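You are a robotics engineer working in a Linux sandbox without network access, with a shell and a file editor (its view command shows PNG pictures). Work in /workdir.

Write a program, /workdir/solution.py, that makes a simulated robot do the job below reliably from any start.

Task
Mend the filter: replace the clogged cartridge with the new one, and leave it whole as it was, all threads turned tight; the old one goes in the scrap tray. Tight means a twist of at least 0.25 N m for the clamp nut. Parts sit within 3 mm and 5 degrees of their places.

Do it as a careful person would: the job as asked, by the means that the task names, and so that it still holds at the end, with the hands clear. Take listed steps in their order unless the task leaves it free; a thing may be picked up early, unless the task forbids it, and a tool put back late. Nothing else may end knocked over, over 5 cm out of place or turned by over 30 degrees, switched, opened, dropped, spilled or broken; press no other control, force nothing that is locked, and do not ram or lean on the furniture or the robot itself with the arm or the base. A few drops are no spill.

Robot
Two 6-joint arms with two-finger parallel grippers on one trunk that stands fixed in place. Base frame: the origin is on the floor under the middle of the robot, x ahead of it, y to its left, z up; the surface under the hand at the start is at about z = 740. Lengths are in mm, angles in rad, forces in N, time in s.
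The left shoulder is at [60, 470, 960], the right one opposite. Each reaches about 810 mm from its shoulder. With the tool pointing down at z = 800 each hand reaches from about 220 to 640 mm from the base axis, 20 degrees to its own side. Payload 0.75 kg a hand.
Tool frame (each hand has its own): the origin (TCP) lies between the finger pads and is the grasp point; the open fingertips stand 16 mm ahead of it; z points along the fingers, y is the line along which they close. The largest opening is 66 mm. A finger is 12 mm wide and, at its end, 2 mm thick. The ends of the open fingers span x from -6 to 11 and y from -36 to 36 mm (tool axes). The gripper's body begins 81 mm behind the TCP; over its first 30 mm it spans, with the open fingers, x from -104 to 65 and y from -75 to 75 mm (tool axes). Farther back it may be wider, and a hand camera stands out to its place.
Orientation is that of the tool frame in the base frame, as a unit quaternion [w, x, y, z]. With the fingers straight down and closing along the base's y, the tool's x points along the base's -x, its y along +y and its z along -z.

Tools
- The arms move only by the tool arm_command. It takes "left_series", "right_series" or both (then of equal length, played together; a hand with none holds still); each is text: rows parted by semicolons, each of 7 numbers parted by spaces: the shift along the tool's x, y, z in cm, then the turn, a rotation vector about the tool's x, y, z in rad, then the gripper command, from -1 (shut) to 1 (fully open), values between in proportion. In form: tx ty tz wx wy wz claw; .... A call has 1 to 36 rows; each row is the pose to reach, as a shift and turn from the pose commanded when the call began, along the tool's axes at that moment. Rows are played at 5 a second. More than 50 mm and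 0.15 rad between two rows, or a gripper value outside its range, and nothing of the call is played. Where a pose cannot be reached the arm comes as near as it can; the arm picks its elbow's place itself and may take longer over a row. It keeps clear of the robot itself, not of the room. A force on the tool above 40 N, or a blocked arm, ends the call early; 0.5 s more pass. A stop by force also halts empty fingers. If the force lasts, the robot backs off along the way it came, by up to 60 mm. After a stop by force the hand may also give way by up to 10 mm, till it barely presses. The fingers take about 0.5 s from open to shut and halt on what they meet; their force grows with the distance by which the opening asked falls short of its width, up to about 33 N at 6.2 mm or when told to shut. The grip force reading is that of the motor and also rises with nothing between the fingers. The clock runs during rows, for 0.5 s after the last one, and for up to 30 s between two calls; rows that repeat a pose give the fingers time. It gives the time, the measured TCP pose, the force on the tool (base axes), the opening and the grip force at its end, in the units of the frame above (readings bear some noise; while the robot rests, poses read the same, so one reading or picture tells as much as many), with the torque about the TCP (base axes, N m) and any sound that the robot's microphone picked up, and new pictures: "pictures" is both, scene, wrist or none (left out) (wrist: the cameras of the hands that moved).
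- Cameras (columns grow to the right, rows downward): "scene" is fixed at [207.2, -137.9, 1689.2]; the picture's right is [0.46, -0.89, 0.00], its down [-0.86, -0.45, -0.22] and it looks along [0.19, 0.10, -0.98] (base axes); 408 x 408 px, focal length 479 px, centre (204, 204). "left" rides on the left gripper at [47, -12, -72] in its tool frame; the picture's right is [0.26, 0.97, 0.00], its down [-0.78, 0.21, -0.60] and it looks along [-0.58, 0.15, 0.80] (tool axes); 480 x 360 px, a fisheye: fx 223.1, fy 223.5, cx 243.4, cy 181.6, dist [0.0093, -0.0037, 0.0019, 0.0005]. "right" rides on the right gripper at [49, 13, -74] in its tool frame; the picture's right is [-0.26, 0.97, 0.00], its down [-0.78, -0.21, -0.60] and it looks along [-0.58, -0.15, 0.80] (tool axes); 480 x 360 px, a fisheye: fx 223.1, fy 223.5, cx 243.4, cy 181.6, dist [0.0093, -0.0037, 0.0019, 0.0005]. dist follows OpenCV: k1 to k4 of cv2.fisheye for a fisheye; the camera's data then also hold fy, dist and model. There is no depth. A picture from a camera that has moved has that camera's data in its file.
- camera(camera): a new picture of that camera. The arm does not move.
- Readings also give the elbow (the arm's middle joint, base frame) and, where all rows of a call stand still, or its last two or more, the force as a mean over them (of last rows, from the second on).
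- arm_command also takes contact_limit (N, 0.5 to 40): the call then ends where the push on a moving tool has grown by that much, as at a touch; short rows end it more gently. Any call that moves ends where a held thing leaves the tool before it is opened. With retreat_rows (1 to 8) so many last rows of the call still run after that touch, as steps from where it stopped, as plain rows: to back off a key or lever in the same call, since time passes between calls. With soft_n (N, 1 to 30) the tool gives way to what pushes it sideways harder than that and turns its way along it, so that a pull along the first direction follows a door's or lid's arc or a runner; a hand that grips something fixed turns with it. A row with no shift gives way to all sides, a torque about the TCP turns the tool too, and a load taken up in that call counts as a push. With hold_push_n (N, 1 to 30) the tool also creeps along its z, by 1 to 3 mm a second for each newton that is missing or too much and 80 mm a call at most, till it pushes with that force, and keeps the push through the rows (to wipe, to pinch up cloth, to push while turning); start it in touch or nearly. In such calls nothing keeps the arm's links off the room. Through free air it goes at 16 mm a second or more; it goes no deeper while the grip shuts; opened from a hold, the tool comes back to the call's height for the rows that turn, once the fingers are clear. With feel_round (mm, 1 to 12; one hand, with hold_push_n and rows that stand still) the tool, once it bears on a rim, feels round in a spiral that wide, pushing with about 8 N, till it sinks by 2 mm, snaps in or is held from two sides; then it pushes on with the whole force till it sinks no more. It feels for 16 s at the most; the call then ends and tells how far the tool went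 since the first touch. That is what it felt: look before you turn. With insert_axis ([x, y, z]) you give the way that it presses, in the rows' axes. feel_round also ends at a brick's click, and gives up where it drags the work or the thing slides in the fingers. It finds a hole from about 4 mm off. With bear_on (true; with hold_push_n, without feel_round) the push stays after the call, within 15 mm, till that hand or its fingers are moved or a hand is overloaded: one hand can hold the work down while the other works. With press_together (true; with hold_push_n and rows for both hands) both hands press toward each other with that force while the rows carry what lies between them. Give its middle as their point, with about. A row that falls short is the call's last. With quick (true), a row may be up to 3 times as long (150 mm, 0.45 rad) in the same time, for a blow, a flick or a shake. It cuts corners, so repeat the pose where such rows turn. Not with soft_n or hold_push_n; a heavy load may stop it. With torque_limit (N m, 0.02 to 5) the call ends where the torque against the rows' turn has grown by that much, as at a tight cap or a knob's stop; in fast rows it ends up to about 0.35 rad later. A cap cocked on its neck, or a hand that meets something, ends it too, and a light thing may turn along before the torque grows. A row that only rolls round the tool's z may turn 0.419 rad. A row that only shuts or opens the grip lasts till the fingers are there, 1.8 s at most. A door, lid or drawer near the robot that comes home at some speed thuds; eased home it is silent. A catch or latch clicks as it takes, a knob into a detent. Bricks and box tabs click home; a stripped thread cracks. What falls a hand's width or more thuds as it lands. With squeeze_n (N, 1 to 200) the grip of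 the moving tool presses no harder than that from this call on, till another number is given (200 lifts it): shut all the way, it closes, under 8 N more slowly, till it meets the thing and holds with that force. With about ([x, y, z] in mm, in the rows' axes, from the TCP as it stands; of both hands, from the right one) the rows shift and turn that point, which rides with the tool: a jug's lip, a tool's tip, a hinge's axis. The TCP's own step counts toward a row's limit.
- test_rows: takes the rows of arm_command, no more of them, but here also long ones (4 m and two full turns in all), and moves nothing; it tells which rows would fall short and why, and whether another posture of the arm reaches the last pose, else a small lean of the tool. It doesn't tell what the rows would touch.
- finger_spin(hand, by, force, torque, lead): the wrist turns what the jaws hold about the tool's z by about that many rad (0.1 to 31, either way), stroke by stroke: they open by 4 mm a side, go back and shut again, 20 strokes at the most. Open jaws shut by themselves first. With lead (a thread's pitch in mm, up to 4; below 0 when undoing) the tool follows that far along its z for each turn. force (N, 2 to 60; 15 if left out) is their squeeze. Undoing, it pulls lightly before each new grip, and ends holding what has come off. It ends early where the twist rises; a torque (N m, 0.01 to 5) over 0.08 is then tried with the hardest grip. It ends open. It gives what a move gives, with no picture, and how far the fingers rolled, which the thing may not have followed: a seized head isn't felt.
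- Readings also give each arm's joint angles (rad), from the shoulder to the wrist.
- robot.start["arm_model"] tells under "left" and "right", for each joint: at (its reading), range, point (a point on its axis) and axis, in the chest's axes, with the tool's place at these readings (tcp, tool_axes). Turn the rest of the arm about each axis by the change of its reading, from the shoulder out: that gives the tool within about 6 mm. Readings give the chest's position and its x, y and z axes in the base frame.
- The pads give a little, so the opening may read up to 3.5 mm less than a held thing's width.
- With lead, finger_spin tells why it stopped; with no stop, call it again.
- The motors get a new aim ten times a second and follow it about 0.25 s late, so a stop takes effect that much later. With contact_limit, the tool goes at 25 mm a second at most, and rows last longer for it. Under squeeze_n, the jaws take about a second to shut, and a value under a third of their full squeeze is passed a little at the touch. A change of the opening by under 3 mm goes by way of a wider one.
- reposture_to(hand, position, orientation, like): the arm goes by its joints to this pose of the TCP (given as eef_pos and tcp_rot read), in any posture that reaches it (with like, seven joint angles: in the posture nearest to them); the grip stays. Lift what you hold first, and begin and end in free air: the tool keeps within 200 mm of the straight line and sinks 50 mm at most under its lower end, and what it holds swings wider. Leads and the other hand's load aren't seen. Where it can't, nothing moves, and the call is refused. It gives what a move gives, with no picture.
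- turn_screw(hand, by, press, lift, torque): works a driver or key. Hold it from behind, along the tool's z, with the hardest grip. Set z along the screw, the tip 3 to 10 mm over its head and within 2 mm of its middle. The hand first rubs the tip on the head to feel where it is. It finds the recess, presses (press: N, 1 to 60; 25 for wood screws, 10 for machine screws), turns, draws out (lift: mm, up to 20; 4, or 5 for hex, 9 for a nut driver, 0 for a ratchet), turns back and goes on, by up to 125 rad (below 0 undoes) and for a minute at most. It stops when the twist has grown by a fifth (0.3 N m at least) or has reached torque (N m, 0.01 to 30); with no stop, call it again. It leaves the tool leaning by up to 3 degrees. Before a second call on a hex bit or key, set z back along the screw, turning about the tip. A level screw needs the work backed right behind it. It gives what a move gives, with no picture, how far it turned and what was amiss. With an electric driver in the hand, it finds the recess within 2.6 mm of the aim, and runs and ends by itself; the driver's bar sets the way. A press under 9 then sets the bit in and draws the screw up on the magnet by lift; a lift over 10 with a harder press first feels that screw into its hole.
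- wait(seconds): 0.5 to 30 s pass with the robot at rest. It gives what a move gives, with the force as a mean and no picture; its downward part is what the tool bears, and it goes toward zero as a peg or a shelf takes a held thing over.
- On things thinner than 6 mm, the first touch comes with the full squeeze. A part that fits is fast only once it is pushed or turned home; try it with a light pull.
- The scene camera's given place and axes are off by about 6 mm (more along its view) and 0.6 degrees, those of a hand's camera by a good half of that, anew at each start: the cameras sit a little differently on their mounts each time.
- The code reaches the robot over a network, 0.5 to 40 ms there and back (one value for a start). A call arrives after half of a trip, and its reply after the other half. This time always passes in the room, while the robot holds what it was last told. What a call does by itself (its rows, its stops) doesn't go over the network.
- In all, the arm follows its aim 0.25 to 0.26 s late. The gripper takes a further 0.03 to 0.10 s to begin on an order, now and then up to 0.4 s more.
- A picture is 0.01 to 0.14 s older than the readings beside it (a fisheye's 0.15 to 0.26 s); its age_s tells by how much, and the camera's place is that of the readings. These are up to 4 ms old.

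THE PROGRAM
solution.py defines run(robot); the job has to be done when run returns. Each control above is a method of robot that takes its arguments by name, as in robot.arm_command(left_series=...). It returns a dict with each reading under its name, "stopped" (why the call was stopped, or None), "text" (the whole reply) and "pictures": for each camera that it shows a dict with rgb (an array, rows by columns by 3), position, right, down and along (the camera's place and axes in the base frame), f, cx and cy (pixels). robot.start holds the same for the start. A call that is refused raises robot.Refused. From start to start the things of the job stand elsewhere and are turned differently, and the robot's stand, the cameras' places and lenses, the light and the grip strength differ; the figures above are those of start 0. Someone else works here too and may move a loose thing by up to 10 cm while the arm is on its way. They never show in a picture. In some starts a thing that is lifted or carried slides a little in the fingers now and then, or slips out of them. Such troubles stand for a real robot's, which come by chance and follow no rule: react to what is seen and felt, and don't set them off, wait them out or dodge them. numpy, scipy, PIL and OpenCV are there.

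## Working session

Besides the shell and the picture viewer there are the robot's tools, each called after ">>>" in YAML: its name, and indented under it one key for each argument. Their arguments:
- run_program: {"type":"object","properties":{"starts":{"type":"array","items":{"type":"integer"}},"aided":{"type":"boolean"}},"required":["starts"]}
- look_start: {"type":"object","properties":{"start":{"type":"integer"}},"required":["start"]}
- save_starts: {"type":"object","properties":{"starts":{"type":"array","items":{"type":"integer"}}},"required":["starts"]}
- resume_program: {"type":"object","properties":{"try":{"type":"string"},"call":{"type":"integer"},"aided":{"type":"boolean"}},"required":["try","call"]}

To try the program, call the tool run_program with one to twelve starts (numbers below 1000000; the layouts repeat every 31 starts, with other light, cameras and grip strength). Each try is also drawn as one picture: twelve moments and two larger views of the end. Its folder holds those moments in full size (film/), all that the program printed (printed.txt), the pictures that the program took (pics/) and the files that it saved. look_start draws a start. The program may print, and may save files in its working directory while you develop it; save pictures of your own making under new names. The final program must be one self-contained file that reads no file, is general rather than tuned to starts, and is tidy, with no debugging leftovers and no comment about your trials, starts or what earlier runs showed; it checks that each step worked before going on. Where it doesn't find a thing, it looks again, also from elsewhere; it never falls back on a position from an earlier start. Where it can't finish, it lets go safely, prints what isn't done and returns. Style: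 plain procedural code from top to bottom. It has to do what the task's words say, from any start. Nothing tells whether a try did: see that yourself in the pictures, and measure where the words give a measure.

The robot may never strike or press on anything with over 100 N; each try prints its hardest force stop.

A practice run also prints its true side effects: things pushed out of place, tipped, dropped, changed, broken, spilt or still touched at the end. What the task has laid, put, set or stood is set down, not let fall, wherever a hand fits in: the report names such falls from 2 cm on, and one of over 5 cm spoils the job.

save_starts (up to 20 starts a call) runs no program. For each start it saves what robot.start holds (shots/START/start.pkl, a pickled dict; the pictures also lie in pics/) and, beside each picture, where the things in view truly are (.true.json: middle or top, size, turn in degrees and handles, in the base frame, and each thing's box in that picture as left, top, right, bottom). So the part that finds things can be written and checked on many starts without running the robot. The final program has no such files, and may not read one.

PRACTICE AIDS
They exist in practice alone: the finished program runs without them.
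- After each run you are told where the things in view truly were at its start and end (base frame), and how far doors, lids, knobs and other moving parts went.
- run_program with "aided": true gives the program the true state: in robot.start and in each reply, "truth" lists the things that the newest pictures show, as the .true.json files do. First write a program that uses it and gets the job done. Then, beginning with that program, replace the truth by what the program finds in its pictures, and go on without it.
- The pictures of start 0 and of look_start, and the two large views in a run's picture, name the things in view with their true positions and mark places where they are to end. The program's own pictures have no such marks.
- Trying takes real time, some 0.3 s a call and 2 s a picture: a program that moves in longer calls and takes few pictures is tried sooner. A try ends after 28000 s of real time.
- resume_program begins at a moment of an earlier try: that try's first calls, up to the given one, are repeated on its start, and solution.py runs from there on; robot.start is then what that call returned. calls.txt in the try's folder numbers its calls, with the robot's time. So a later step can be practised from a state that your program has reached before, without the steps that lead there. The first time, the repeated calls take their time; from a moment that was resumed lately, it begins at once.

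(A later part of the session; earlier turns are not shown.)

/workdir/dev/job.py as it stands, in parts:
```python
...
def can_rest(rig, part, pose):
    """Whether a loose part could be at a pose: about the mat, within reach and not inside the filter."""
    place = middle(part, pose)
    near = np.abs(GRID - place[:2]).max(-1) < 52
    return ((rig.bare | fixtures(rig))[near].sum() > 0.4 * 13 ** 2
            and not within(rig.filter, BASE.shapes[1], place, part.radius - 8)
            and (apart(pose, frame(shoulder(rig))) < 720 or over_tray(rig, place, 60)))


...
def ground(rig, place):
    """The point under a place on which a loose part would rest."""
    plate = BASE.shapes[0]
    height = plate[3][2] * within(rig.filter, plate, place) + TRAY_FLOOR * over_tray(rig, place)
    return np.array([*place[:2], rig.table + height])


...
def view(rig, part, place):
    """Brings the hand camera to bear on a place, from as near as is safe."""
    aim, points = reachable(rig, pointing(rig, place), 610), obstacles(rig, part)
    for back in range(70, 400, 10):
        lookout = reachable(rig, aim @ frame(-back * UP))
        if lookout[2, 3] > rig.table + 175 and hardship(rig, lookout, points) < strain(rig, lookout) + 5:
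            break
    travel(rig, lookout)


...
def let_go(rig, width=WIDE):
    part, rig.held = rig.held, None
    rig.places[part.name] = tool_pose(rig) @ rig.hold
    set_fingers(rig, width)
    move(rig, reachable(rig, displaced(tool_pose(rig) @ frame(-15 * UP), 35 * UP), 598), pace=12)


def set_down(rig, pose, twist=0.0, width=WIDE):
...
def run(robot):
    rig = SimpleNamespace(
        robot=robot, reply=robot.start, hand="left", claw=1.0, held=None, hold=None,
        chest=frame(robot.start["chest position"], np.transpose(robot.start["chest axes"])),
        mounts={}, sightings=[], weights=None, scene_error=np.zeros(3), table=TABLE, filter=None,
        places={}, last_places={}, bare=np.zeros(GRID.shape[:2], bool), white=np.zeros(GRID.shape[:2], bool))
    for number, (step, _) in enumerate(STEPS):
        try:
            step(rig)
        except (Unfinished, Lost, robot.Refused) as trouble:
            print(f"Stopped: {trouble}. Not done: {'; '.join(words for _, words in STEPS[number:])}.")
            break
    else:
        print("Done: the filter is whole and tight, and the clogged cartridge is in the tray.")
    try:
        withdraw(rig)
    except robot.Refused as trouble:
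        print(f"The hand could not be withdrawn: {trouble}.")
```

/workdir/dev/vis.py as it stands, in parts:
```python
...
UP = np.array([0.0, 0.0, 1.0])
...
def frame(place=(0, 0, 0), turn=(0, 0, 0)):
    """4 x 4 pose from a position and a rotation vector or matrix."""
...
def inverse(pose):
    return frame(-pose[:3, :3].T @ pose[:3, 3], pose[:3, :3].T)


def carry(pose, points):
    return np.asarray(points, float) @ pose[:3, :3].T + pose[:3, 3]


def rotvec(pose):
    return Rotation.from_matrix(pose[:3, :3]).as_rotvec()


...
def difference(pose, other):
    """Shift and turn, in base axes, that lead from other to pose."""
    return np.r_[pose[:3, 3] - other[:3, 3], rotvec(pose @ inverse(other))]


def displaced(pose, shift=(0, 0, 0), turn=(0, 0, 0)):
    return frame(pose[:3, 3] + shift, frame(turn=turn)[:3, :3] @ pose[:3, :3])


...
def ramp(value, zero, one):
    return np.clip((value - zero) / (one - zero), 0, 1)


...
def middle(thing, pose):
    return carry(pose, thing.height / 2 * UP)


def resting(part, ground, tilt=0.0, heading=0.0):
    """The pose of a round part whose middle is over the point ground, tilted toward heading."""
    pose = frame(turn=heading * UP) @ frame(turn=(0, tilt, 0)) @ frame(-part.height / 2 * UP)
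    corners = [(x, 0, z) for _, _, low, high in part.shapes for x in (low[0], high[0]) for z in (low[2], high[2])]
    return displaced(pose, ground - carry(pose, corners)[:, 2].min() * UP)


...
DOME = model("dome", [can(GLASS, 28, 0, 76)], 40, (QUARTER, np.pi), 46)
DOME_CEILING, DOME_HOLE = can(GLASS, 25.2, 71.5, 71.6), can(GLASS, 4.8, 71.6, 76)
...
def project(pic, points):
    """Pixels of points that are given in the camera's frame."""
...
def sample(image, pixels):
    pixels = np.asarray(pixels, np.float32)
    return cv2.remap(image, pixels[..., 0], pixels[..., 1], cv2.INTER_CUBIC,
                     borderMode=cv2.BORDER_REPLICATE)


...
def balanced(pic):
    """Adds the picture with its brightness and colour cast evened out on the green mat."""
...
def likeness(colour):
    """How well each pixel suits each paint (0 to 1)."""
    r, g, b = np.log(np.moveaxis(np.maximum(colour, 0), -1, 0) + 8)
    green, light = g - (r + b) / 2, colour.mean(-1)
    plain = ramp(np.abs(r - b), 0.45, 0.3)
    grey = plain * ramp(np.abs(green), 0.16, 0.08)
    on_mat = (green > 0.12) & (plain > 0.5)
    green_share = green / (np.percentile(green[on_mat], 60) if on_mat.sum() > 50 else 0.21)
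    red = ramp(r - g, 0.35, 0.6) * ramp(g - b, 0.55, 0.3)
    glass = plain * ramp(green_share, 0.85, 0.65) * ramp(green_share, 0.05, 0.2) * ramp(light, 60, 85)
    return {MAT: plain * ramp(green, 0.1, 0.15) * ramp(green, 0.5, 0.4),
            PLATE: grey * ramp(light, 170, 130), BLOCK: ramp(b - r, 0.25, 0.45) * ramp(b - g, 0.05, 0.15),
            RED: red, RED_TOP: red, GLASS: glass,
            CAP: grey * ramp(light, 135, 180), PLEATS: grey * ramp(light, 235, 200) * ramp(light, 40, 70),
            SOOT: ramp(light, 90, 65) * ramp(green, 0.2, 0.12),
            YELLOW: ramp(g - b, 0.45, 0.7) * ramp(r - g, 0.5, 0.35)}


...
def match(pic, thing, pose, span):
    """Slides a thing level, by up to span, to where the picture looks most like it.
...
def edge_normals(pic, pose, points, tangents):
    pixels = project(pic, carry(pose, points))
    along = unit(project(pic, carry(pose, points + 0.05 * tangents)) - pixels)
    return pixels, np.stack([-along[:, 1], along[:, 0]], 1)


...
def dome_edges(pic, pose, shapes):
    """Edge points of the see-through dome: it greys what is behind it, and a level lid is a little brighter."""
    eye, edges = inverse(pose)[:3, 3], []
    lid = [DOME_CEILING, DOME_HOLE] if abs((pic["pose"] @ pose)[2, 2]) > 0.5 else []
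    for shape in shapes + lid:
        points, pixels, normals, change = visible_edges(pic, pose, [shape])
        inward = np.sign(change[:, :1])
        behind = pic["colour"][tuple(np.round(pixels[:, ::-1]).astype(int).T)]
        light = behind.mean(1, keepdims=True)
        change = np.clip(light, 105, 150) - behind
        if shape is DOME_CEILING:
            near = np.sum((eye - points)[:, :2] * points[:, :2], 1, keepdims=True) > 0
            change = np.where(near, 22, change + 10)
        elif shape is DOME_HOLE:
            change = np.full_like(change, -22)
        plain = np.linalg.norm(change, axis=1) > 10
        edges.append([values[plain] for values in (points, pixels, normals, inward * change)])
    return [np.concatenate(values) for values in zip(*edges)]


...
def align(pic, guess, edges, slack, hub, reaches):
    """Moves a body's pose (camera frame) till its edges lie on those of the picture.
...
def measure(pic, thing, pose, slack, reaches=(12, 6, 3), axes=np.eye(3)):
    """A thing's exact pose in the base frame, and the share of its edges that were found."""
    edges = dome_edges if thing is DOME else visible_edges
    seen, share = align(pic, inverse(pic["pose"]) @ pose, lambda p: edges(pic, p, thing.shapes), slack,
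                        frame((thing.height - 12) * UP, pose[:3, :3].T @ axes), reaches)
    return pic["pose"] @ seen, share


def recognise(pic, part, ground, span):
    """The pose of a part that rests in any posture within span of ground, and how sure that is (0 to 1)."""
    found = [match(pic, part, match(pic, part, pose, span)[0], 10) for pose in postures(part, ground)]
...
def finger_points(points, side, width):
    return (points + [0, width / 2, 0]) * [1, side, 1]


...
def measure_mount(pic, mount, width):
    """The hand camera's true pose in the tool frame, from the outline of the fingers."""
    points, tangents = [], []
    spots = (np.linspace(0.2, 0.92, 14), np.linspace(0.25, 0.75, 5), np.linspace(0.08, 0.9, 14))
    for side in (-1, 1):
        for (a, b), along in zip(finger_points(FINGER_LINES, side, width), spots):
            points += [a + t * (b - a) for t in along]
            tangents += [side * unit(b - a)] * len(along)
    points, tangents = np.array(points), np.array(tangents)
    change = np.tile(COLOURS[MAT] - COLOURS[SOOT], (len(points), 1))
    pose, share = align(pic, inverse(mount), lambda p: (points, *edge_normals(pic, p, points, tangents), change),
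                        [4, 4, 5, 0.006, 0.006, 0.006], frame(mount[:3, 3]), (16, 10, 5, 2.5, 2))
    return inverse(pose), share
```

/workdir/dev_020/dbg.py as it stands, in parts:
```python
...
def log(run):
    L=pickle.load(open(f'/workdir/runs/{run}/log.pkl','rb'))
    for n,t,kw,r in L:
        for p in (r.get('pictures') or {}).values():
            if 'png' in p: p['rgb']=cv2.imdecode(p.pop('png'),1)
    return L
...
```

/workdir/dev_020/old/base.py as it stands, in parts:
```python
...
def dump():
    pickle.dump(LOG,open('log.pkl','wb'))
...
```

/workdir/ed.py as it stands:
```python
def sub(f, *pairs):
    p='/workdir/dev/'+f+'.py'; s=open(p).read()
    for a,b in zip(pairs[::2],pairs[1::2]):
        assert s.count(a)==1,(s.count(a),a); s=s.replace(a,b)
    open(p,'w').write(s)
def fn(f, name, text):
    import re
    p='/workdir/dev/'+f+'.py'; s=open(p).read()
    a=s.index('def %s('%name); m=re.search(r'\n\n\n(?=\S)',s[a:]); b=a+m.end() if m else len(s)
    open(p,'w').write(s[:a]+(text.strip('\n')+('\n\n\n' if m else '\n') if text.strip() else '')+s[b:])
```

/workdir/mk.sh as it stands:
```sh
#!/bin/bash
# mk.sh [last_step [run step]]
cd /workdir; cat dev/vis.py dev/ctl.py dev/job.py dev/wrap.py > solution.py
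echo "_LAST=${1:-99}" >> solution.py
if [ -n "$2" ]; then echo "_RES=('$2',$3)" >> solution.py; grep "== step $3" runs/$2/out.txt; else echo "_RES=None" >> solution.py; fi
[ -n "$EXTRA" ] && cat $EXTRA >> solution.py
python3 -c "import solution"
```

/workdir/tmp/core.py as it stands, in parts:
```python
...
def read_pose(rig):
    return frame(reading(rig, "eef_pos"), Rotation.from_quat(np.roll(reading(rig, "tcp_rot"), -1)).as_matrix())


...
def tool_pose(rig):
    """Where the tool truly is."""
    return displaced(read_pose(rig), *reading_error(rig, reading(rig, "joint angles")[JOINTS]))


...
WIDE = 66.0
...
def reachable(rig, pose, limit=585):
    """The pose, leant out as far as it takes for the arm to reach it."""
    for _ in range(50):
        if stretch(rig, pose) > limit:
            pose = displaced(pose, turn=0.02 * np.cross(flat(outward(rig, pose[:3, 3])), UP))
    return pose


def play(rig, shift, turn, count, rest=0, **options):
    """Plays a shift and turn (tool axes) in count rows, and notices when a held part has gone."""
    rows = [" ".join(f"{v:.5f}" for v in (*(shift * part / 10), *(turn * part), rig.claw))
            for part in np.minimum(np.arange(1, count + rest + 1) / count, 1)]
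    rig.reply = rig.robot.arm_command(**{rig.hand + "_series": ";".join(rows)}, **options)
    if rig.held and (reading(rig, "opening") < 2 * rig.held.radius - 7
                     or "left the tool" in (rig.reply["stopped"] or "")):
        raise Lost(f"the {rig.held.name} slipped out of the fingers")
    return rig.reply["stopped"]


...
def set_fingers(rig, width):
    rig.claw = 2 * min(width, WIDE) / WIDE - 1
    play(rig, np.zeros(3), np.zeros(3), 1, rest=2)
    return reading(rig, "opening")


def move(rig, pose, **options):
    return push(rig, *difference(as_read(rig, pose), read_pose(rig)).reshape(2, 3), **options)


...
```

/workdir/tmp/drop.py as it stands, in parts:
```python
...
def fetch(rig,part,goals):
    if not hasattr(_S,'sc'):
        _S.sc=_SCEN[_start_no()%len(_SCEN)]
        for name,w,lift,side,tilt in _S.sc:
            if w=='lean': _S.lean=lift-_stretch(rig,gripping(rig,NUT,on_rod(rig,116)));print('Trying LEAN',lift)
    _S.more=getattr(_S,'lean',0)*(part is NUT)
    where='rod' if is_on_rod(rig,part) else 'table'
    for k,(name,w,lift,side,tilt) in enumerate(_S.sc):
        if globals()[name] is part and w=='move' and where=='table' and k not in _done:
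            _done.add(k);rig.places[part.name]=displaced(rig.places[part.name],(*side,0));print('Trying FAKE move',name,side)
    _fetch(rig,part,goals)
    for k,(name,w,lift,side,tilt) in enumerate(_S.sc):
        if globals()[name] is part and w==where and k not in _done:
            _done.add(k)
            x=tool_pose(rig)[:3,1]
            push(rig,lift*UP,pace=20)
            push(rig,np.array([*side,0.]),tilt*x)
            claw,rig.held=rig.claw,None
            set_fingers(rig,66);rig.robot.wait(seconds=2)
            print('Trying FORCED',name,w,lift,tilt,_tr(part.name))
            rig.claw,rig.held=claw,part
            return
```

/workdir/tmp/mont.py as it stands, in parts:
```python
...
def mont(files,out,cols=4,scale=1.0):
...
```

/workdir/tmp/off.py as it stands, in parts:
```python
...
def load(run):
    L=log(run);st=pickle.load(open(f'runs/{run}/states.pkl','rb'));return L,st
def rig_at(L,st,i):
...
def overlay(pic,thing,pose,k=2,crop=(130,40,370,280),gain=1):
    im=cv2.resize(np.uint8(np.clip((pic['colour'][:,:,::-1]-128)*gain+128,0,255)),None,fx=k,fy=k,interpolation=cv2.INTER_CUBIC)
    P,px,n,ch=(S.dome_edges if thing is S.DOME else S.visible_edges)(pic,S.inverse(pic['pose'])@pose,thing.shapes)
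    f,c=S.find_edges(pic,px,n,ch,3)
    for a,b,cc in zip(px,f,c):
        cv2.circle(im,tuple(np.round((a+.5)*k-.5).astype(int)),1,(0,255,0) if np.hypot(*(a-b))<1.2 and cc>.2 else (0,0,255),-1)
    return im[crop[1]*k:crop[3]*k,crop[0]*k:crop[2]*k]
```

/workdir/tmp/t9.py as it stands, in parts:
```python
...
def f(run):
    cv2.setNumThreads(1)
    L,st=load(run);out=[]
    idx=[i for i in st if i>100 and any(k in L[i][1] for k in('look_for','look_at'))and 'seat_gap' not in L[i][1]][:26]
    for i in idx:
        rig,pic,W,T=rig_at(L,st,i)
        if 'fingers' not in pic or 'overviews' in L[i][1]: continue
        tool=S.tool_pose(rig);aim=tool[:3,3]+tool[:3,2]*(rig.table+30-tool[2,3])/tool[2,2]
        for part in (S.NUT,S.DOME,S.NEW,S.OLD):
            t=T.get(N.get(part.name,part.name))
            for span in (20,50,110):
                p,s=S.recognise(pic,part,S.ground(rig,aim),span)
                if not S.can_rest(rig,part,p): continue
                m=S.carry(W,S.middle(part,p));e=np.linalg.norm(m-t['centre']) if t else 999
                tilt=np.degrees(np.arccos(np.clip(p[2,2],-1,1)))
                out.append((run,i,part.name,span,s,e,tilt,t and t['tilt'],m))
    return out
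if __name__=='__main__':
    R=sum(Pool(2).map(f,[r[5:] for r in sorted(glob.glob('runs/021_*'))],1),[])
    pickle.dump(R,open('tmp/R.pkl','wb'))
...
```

View /workdir/tmp/a.png

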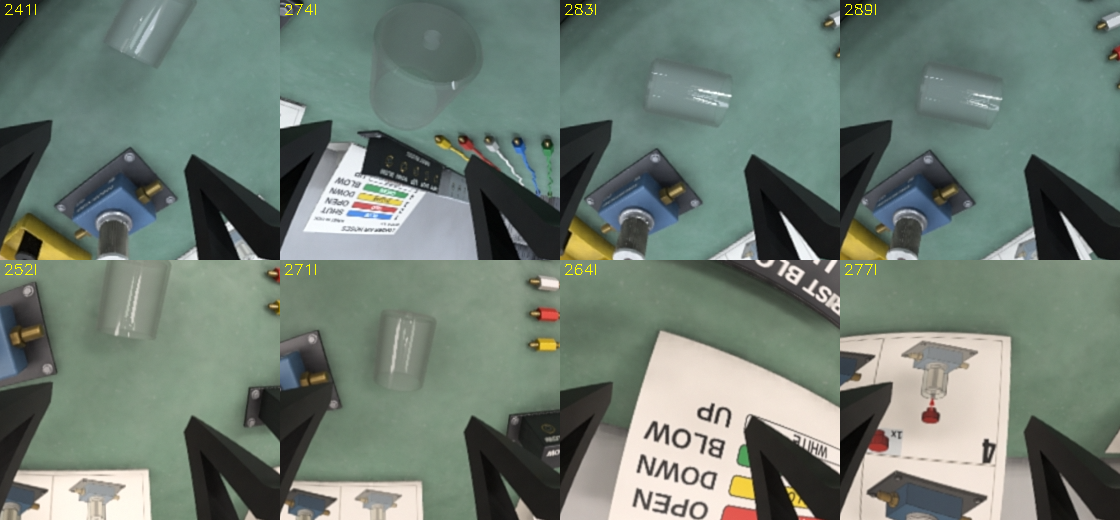

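```bash
cd /workdir && cat > tmp/t10.py <<'EOF'
from off import *
np.set_printoptions(precision=2,suppress=True)
a=[];b=[];c=[]
for run,idx in (('022_start93',(274,283)),('022_start95',(271,264))):
    L,st=load(run)
    for i in idx:
        rig,pic,W,T=rig_at(L,st,i)
        col=pic['colour'][0:260,120:400]
        s=S.likeness(col)[S.GLASS];a.append(cv2.cvtColor(np.uint8(255*s),cv2.COLOR_GRAY2BGR))
        r,g,bb=np.log(np.moveaxis(col,-1,0)+8);gr=g-(r+bb)/2
        b.append(cv2.applyColorMap(np.uint8(np.clip(gr/0.3,0,1)*255),cv2.COLORMAP_JET))
L,st=load('022_start97')
for i in (5,8,11,111):
    rig,pic,W,T=rig_at(L,st,11);pic=dict(pic,**{k:v for k,v in S.balanced(L[i][3]['pictures']['left']).items()})
    rep=[r for n,t,k,r in L[:i] if 'left_eef_pos' in r][-1];rig.reply=rep;w=rep['left_opening']
    g=S.inverse(S.read_pose(rig))@pic['pose']
    m,sh=S.measure_mount(pic,g,w);print(i,w,g[:3,3],m[:3,3],np.degrees(S.difference(m,g)[3:]),sh)
    im=pic['rgb'][:,:,::-1].copy()
    for side in(-1,1):
        for p,q in S.finger_points(S.FINGER_LINES,side,w):
            for t in np.linspace(0,1,12): cv2.circle(im,tuple(np.round(S.project(pic,S.carry(S.inverse(m),p+t*(q-p)))).astype(int)),0,(0,0,255),-1)
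    c.append(im[60:320,120:400])
mont(a+b+c,'tmp/a.png',4,1)
EOF
python3 tmp/t10.py; for r in runs/017* runs/02[012]*; do echo -n "${r:5} "; grep -h "check_hold \[" $r/out.txt | sed 's/\[ */[/' | awk '{printf "%s ",$4}'; grep -h measure_mount $r/out.txt | awk '{printf "| %s ",$3}';echo; done
```

```text
5 66.2 [ 47.62 -12.61 -74.34] [ 51.63 -13.43 -73.33] [-0.25 -0.05  0.72] 0.9242424242424242
8 66.2 [ 47.7  -12.65 -74.2 ] [ 51.67 -13.3  -73.45] [-0.24 -0.03  0.69] 0.8939393939393939
11 66.2 [ 47.7  -12.34 -74.08] [ 51.68 -13.32 -73.47] [-0.24 -0.07  0.69] 0.8939393939393939
111 65.8 [ 47.76 -13.04 -74.38] [ 51.15 -13.84 -73.58] [-0.1  -0.11  0.31] 0.803030303030303
017_start32 0. 0. 0.2 -0.2 0.1 -0. 0.4 0. 0. | 1.00 | 0.98 
017_start34 -0. 0. 0.3 0. 0.2 0.2 -0.5 0. 0.1 | 1.00 | 1.00 
017_start35 0.2 0. 0.4 0.1 0.3 0.1 0.1 0.3 0.1 | 0.94 | 0.98 
017_start37 -0.1 0. 0.2 0.2 0.2 0.7 -0.2 -0. 0.1 | 1.00 | 0.98 
017_start38 -0. -0.1 0.5 -0. -0. 0. -0.3 -0. -0.1 | 0.86 | 1.00 
017_start39 -0.1 -0. 0. 0. 0.2 -0. 0.1 -0. 0. | 0.89 | 1.00 
017_start40 0. -0.1 0.4 -0.4 -0.3 0.3 -0.2 0. -0. | 0.92 | 1.00 
017_start41 -0.1 -0. 0.2 0.1 0.2 0. 0. -0.1 -0.1 | 0.89 | 1.00 
017_start42 -0.1 0. -0.2 0.1 0.1 -0. -0.5 -0.1 -0.2 | 1.00 | 1.00 
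017_start62 0.2 0. 0.1 0.1 0. 0. 0.3 0.1 0.1 | 0.91 | 1.00 
017_start64 -0. -0.1 0.3 -0. 0.1 0. 0. 0.1 0.2 | 0.91 | 1.00 
017_start67 -0.1 -0. -0.2 -0.2 0. -0. -0.7 -0.1 -0.1 | 1.00 | 1.00 
020_start34 -0.1 -0.1 0.2 -0.2 0. -0.1 -0.2 0.1 0.1 | 1.00 | 1.00 
020_start37 0. 0. 0.3 0.2 0.1 -0.1 -0.5 -0.1 -0.1 | 1.00 | 0.98 
020_start41 -0.1 -0.7 0.1 0.1 0.1 0.4 0.2 -0.2 -0.1 | 0.91 | 1.00 
020_start6 -0.1 0. -0.1 -0.4 -0.3 -0.2 -0.2 -0. -0. | 1.00 | 1.00 
020_start64 -0. 0.3 0.4 -0.4 -0.1 0.2 0.2 -0.4 -0.4 | 0.89 | 1.00 
020_start8 -0.1 -0.5 0.3 -0.1 0. 0. 0.1 -0.1 -0.2 | 0.85 | 0.98 
021_start63 -0. -0.1 0.3 0.2 0.2 0.1 0.4 -0.2 -0.4 0. 0. | 1.00 | 0.98 
021_start65 0.1 -0. -0.8 0.1 0.1 0.3 0.1 -0.1 -0.1 | 1.00 | 1.00 
021_start66 -0.1 0.3 0. 0.1 0.1 -0.1 -0.2 0.4 0.2 0.1 0.1 | 0.98 | 0.97 
021_start68 -0.1 0.2 0. 0.2 0.1 -0.2 0.1 -0.3 -0.7 0.1 0.3 | 0.98 | 1.00 
021_start69 0. 0.1 0.6 0.1 0.1 0.1 0.1 -0.1 0.1 0. 0. | 0.86 | 1.00 
021_start70 -0.1 0. -0.2 0.1 -0.1 -0.1 0.3 0.2 -0.1 -0. | 0.83 | 0.98 
021_start71 -0. 0. 0.2 | 0.92 | 1.00 
021_start72 0.1 -0.2 0.1 0. -0. 0. | 0.88 | 1.00 
022_start102 0.2 -0.1 0.5 -0. -0.1 0.2 0.1 0.2 0.2 | 0.97 | 1.00 
022_start104 0. -0.2 -0.1 0.1 -0.1 0.2 0.4 -0. -0.3 0. -0. | 0.98 | 1.00 
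022_start93 0.1 -0. 0. 0.2 0.2 -0.2 | 0.91 | 1.00 
022_start94 -0.1 -0.2 0.2 0.2 0. 0.2 0.3 0.5 -0. -0.2 | 1.00 | 1.00 
022_start95 -0. 0.1 0.3 -0.2 -0.2 | 0.88 | 1.00 
022_start96 | 0.98 | 1.00 
022_start97 3.1 2.5 2.7 2.8 3.3 2.8 2.9 2.6 2.8 2.7 2.8 | 0.92 | 0.89 
022_start98 -0.3 -0. 0.4 -0.7 -0.5 -0.3 -0.2 -0. 0. | 1.00 | 1.00 
```

View /workdir/tmp/a.png

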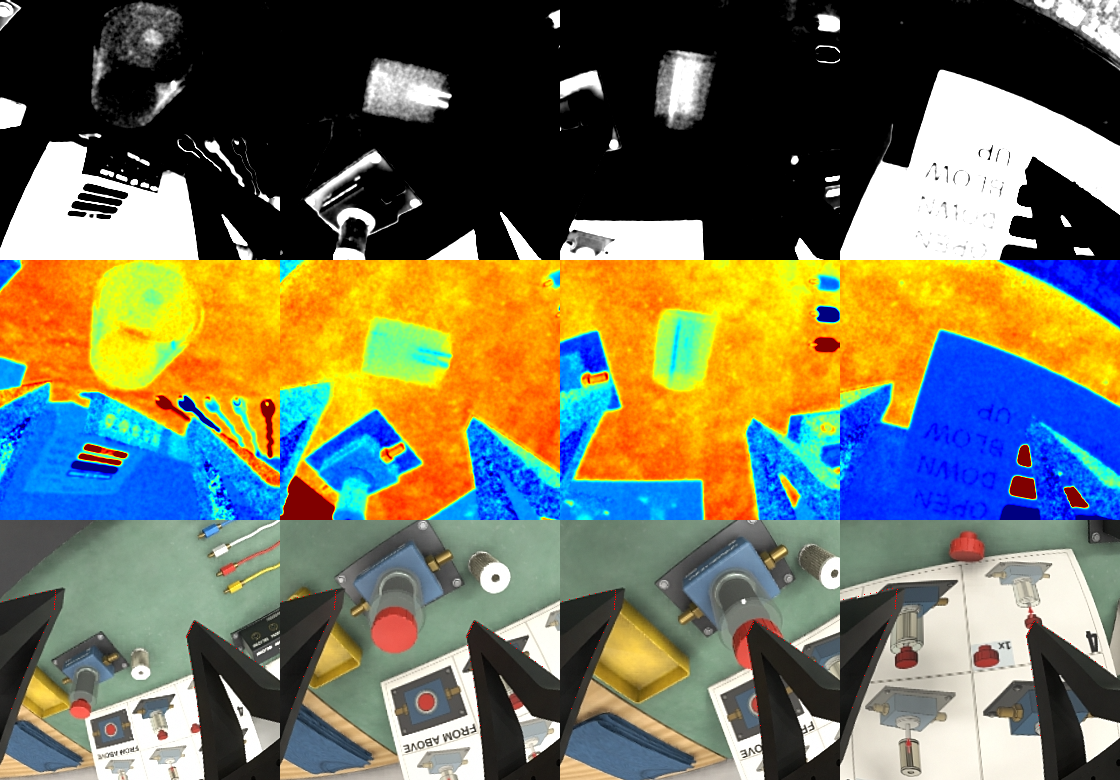

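```bash
cd /workdir && cat > tmp/e7.py <<'EOF'
import sys; sys.path.insert(0,'.')
from ed import *
V,C,J='vis','ctl','job'
sub(V,'''    pose, share = align(pic, inverse(mount), lambda p: (points, *edge_normals(pic, p, points, tangents), change),
                        [4, 4, 5, 0.006, 0.006, 0.006], frame(mount[:3, 3]), (16, 10, 5, 2.5, 2))
''','''
    def contrast(pose):
        pixels, normals = edge_normals(pic, pose, points, tangents)
        inside, outside = ramp(sample(pic["colour"], [pixels - 3 * normals, pixels + 3 * normals]).mean(-1), 60, 100)
        return np.mean(outside - inside)
    start = max((inverse(displaced(mount, (x, y, 0))) for x in range(-9, 10) for y in range(-9, 10)), key=contrast)
    pose, share = align(pic, start, lambda p: (points, *edge_normals(pic, p, points, tangents), change),
                        [4, 4, 5, 0.006, 0.006, 0.006], frame(mount[:3, 3]), (12, 8, 5, 2.5, 2))
''','''    glass = plain * ramp(green_share, 0.85, 0.65) * ramp(green_share, 0.05, 0.2) * ramp(light, 60, 85)
''','''    glass = (plain * ramp(green_share, 0.9, 0.76) * ramp(green_share, 0.15, 0.35)
             * ramp(light, 60, 85) * ramp(light, 215, 180))
''')
sub(J,'aim @ frame(-back * UP)','aim @ frame((back / 4, 0, -back))','< 720 or','< 750 or',
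'''    move(rig, reachable(rig, displaced(tool_pose(rig) @ frame(-15 * UP), 35 * UP), 598), pace=12)
''','''    move(rig, reachable(rig, displaced(tool_pose(rig) @ frame(-15 * UP), 35 * UP), 598), pace=12)
    rig.width = WIDE
''','hand="left", claw=1.0,','hand="left", width=WIDE,')
sub(C,'*(turn * part), rig.claw))','*(turn * part), 2 * rig.width / WIDE - 1))','    rig.claw = 2 * min(width, WIDE) / WIDE - 1\n','    rig.width = width\n')
EOF
python3 tmp/e7.py && sed -i 's/rig\.claw/rig.width/g' tmp/drop.py && ./mk.sh && cat > tmp/t11.py <<'EOF'
from off import *
import glob
np.set_printoptions(precision=1,suppress=True)
D=[]
for r in sorted(glob.glob('runs/01[57]_*')+glob.glob('runs/02[12]_*')):
    L=pickle.load(open(r+'/log.pkl','rb'));old=pickle.loads(pickle.load(open(r+'/ck.pkl','rb'))[1][1])['mounts']['left'][0];o=[]
    for i in [i for i in range(12) if L[i][0]=='camera'][:2]:
        p=dict(L[i][3]['pictures']['left']);p['rgb']=cv2.imdecode(p['png'],-1);pic=S.balanced(p)
        rig=SimpleNamespace(hand='left',reply=L[i-1][3]);g=S.inverse(S.read_pose(rig))@pic['pose']
        m,sh=S.measure_mount(pic,g,rig.reply['left_opening']);o.append((sh,np.abs(m-old)[:3,3].max()))
        rng=np.random.default_rng(i);bad=0
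        for k in range(10):
            m2,s2=S.measure_mount(pic,S.displaced(S.frame(m[:3,3],g[:3,:3]),rng.normal(0,3,3)),rig.reply['left_opening']);bad+=np.abs(m2-m)[:3,3].max()>1
        o.append(bad)
    D.append((m-g)[:3,3])
    if o[1] or o[3] or o[2][1]>.3 or o[2][0]<.97: print(r[5:],(m-g)[:3,3],'%.2f %.1f'%o[0],o[1],'%.2f %.1f'%o[2],o[3])
print(len(D),np.mean(D,0),np.std(D,0),np.abs(D).max(0))
EOF
python3 tmp/t11.py; sed -i "s#glob.glob('runs/021_\*')#glob.glob('runs/02[12]_*')#; s/for part in (S.NUT,S.DOME,S.NEW,S.OLD)/for part in [getattr(S,a) for a in sys.argv[1:]]/; s/\[:26\]/[:40]/" tmp/t9.py;  OMP_NUM_THREADS=1 OPENBLAS_NUM_THREADS=1 python3 tmp/t9.py DOME
```

```text
015_start4 [ 3.1  0.5 -4.2] 1.00 0.0 0 0.95 0.2 0
021_start66 [-1.1 -1.4  1.6] 0.98 0.0 0 0.97 0.1 0
022_start97 [ 5.9 -4.  -5.7] 1.00 6.5 0 0.98 6.6 0
40 [-1.3 -0.2  0.5] [2.9 2.1 3.5] [6.7 5.1 7.7]
clamp nut true []
dome true [20. 40. 41. 50. 53. 56. 57. 59. 60. 62. 62. 62. 63. 63. 65. 65. 65. 67. 67. 68. 68. 69. 69. 70. 70. 71. 71. 72. 72. 74. 74. 75. 75. 75. 75. 75. 76. 77. 78. 79. 79. 79.
 79. 81. 82. 82. 83. 84. 86. 90.]
   false 022_start95 271 20 0.36 err 8 tilt 90/90 [450. 289. 768.]
   false 022_start95 271 50 0.36 err 8 tilt 90/90 [450. 289. 768.]
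   false 022_start95 271 110 0.36 err 8 tilt 90/90 [450. 289. 768.]
   false 021_start63 251 110 0.33 err 19 tilt 90/0 [421. 270. 768.]
   false 021_start70 152 110 0.28 err 99 tilt 90/0 [537.  14. 768.]
   false 021_start68 242 110 0.28 err 395 tilt 90/0 [646. 245. 768.]
new cartridge true []
clogged cartridge true []
```

```bash
cd /workdir && cat > tmp/t12.py <<'EOF'
from off import *
np.set_printoptions(precision=1,suppress=True)
R=pickle.load(open('tmp/R.pkl','rb'));good={}
for r in R:
    if r[5]<9: good[r[:2]]=max(good.get(r[:2],0),r[4])
cases=[k for k,v in good.items() if v<0.52];print([(k,round(good[k],2)) for k in cases]);ims=[]
for run,i in cases+[('022_start93',274)]:
    L,st=load(run);rig,pic,W,T=rig_at(L,st,i);c=S.carry(S.inverse(W),T['filter dome']['centre'])
    p,s=S.recognise(pic,S.DOME,S.ground(rig,c),20);p2,s2=S.measure(pic,S.DOME,p,S.RESTING)
    print(run,i,L[i][1][-40:],round(s,2),S.middle(S.DOME,p)-c,round(s2,2),S.middle(S.DOME,p2)-c)
    u,v=np.clip(S.project(pic,S.carry(S.inverse(pic['pose']),c)).astype(int),80,[400,280])
    ims.append(overlay(pic,S.DOME,p,2,(u-80,v-80,u+80,v+80),2))
mont(ims,'tmp/a.png',3,1)
EOF
python3 tmp/t12.py
```

```text
[(('021_start63', 164), np.float64(0.5)), (('021_start72', 230), np.float64(0.41)), (('022_start93', 274), np.float64(0.4)), (('022_start93', 283), np.float64(0.2)), (('022_start93', 289), np.float64(0.2)), (('022_start95', 271), np.float64(0.36))]
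021_start63 164 etch/pick_off_table/look_at/hand_picture 0.48 [-0.9  0.   0.1] 0.84 [-0.9 -0.   0.3]
021_start72 230 ansfer/fetch/fetch/look_for/hand_picture 0.61 [ 0.4  1.  -1. ] 0.71 [ 0.3  0.8 -1. ]
022_start93 274 off_table/look_at/look_near/hand_picture 0.46 [2.1 1.8 1.5] 0.82 [1.3 0.6 2.8]
022_start93 283 ch/fetch/look_for/look_near/hand_picture 0.22 [ 5.7  4.1 -1. ] 0.28 [ 4.1  3.1 -1. ]
022_start93 289 ch/fetch/look_for/look_near/hand_picture 0.2 [ 2.9  3.2 -1. ] 0.26 [ 4.   4.3 -0.9]
022_start95 271 ch/fetch/look_for/look_near/hand_picture 0.36 [ 2.1  7.5 -1. ] 0.59 [-0.1  1.7 -1. ]
022_start93 274 off_table/look_at/look_near/hand_picture 0.46 [2.1 1.8 1.5] 0.82 [1.3 0.6 2.8]
```

View /workdir/tmp/a.png

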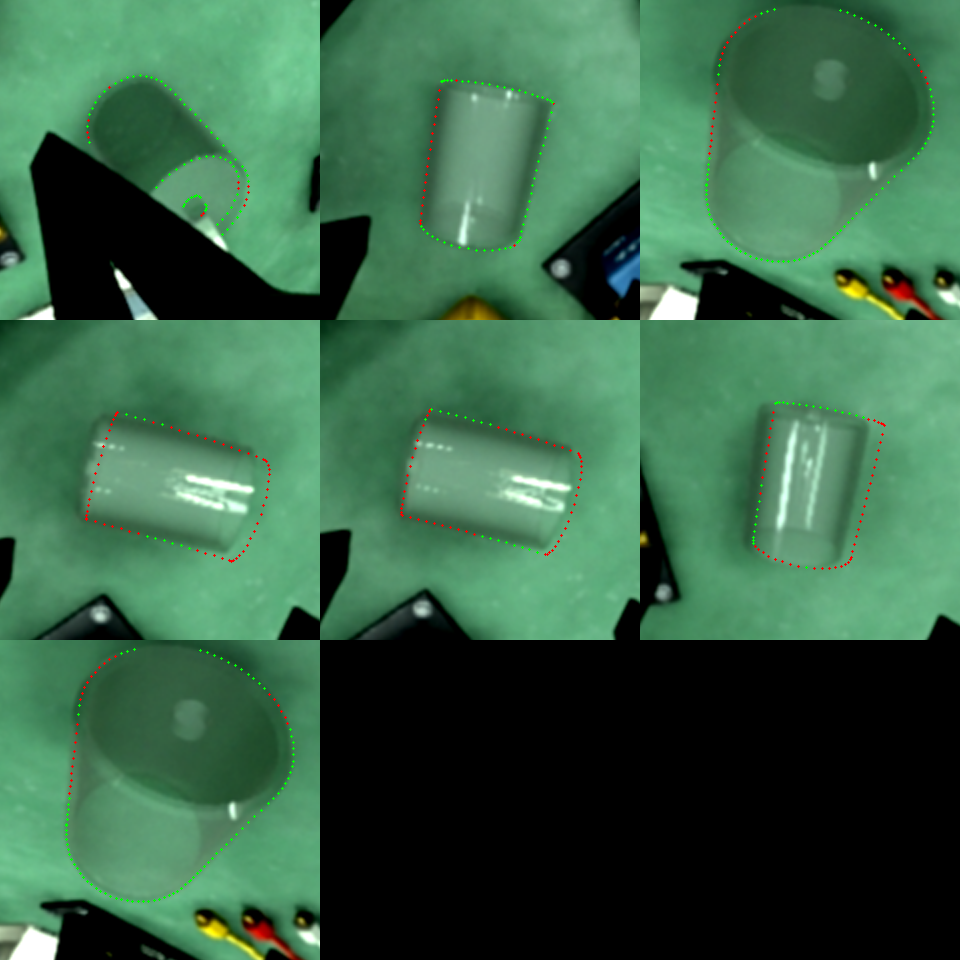

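```bash
cd /workdir && cat > tmp/t13.py <<'EOF'
from off import *
import os
np.set_printoptions(precision=1,suppress=True,linewidth=200)
if not os.path.exists('tmp/lying.pkl'):
    R=pickle.load(open('tmp/R.pkl','rb'));K=sorted({r[:2] for r in R if r[5]<9 and r[7]==90}|{('021_start72',240),('021_start72',360),('022_start93',256)});C=[]
    for run in sorted({k[0] for k in K}):
        L,st=load(run)
        for i in [k[1] for k in K if k[0]==run]:
            rig,pic,W,T=rig_at(L,st,i);c=S.carry(S.inverse(W),T['filter dome']['centre'])
            hd={331:123,540:64,259:113,317:43,448:165}[int(T['filter dome']['centre'][0])]
            C.append((run,i,pic,S.ground(rig,c),np.radians(hd)-S.rotvec(W)[2]))
    pickle.dump(C,open('tmp/lying.pkl','wb'))
C=pickle.load(open('tmp/lying.pkl','rb'));print([c[1] for c in C])
def prep(pic,sig,gain):
    if sig is None: return pic
    c=pic['colour'];c=c/(c.mean(-1,keepdims=True)+1)*121
    if sig: c=cv2.GaussianBlur(c,(0,0),sig)
    return dict(pic,colour=np.float32(c))
def run(sig,gain,reaches):
    E=[];Sh=[]
    for run,i,pic,g,h in C:
        rng=np.random.default_rng(i);q=prep(pic,sig,gain);P=[];s=[]
        def edges(p):
            a=S.dome_edges(q,p,S.DOME.shapes);a[3]=a[3]/gain;return a
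        for k in range(5):
            st=S.match(pic,S.DOME,S.resting(S.DOME,g+[*rng.uniform(-5,5,2),0],S.QUARTER,h+rng.uniform(-.26,.26)),10)[0]
            p,sh=S.align(q,S.inverse(pic['pose'])@st,edges,S.RESTING,S.frame(38*S.UP,st[:3,:3].T),reaches) if reaches else (S.inverse(pic['pose'])@st,0)
            P.append((S.middle(S.DOME,pic['pose']@p)-g)[:2]);s.append(sh)
        E.append(np.hypot(*np.transpose(P)).mean());Sh.append(np.median(s))
    print(sig,gain,reaches,'err mean %.1f'%np.mean(E),np.sort(E)[-4:],'share mean %.2f'%np.mean(Sh),np.round(100*np.sort(Sh)[:5]))
run(None,1,None);run(None,1,(12,6,3));run(None,1,(6,4,3));run(0,1,(12,6,3));run(0,2,(12,6,3));run(1,2,(12,6,3));run(1.5,2,(12,6,3));run(1,3,(12,6,3));run(2,3,(12,6,3))
EOF
python3 tmp/t13.py
```

```text
[230, 233, 235, 240, 270, 273, 275, 310, 313, 315, 360, 248, 251, 256, 274, 283, 289, 271]
None 1 None err mean 2.3 [2.5 2.6 3.3 5.8] share mean 0.00 [0. 0. 0. 0. 0.]
None 1 (12, 6, 3) err mean 2.2 [3.2 4.5 4.7 5.5] share mean 0.57 [18. 25. 32. 40. 47.]
None 1 (6, 4, 3) err mean 2.1 [3.  3.3 4.  5. ] share mean 0.54 [15. 24. 34. 43. 45.]
0 1 (12, 6, 3) err mean 1.4 [1.5 2.  2.4 4.8] share mean 0.62 [39. 57. 58. 61. 61.]
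0 2 (12, 6, 3) err mean 1.2 [1.6 1.6 2.2 2.6] share mean 0.72 [66. 69. 70. 70. 71.]
1 2 (12, 6, 3) err mean 1.2 [1.6 1.7 2.1 2.4] share mean 0.71 [65. 65. 66. 66. 69.]
1.5 2 (12, 6, 3) err mean 1.3 [1.6 2.2 2.3 3.9] share mean 0.69 [58. 65. 66. 66. 66.]
1 3 (12, 6, 3) err mean 1.2 [1.6 1.6 2.  2.7] share mean 0.73 [66. 67. 68. 68. 70.]
2 3 (12, 6, 3) err mean 1.1 [1.6 1.8 2.5 2.5] share mean 0.73 [67. 68. 68. 68. 69.]
```

```bash
cd /workdir && cat > tmp/e8.py <<'EOF'
import sys; sys.path.insert(0,'.')
from ed import *
V,C,J='vis','ctl','job'
sub(V,'''    """Edge points of the see-through dome: it greys what is behind it, and a level lid is a little brighter."""
    eye, edges = inverse(pose)[:3, 3], []
    lid = [DOME_CEILING, DOME_HOLE] if abs((pic["pose"] @ pose)[2, 2]) > 0.5 else []
    for shape in shapes + lid:
''','''    """Edge points of the standing dome: it greys what is behind it, and its lid is a little brighter."""
    eye, edges = inverse(pose)[:3, 3], []
    for shape in (*shapes, DOME_CEILING, DOME_HOLE):
''','''    """A thing's exact pose in the base frame, and the share of its edges that were found."""
    edges = dome_edges if thing is DOME else visible_edges
''','''    """A thing's exact pose in the base frame, and the share of its edges that were found.

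    On its side the see-through dome differs from the mat by hue alone."""
    edges = visible_edges
    if thing is DOME and abs(pose[2, 2]) > 0.5:
        edges = dome_edges
    elif thing is DOME:
        pic = dict(pic, colour=121 * pic["colour"] / (pic["colour"].mean(-1, keepdims=True) + 1))
''')
EOF
python3 tmp/e8.py && OMP_NUM_THREADS=1 OPENBLAS_NUM_THREADS=1 python3 tmp/t9.py DOME
cat > tmp/s1.py <<'EOF'
_SCEN=[[('DOME','table',30,(0,0),0.8)],[('DOME','table',30,(0,0),-0.6),('DOME','table',30,(0,0),0.0)],[('DOME','table',45,(0,0),0),('NUT','table',45,(0,0),0)],
[('DOME','table',35,(0,0),0.3),('NUT','table',35,(0,0),0)],
[('NUT','rod',8,(3,-6),-0.1)],[('OLD','rod',0,(-20,-160),0)]]
EOF
cat tmp/drop.py tmp/s1.py > tmp/x.py; rm -rf tmp/slots; mkdir tmp/slots; chmod 777 tmp/slots; EXTRA=tmp/x.py ./mk.sh && echo ok
```

```text
clamp nut true []
dome true [44. 50. 53. 53. 60. 62. 62. 64. 64. 64. 65. 65. 65. 66. 66. 67. 67. 68. 68. 68. 69. 69. 69. 70. 70. 71. 71. 71. 71. 72. 72. 74. 74. 74. 75. 75. 75. 75. 75. 76. 77. 78.
 79. 79. 79. 79. 81. 82. 82. 83. 84. 86. 90.]
   false 021_start70 152 110 0.30 err 98 tilt 90/0 [536.  14. 768.]
   false 021_start63 251 110 0.30 err 19 tilt 90/0 [421. 270. 768.]
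   false 022_start93 312 50 0.29 err 393 tilt 90/90 [542. 481. 767.]
   false 021_start63 196 20 0.29 err 147 tilt 90/0 [291. 191. 768.]
   false 021_start63 196 50 0.29 err 147 tilt 90/0 [291. 191. 768.]
   false 021_start63 196 110 0.29 err 147 tilt 90/0 [291. 191. 768.]
new cartridge true []
clogged cartridge true []
ok
```

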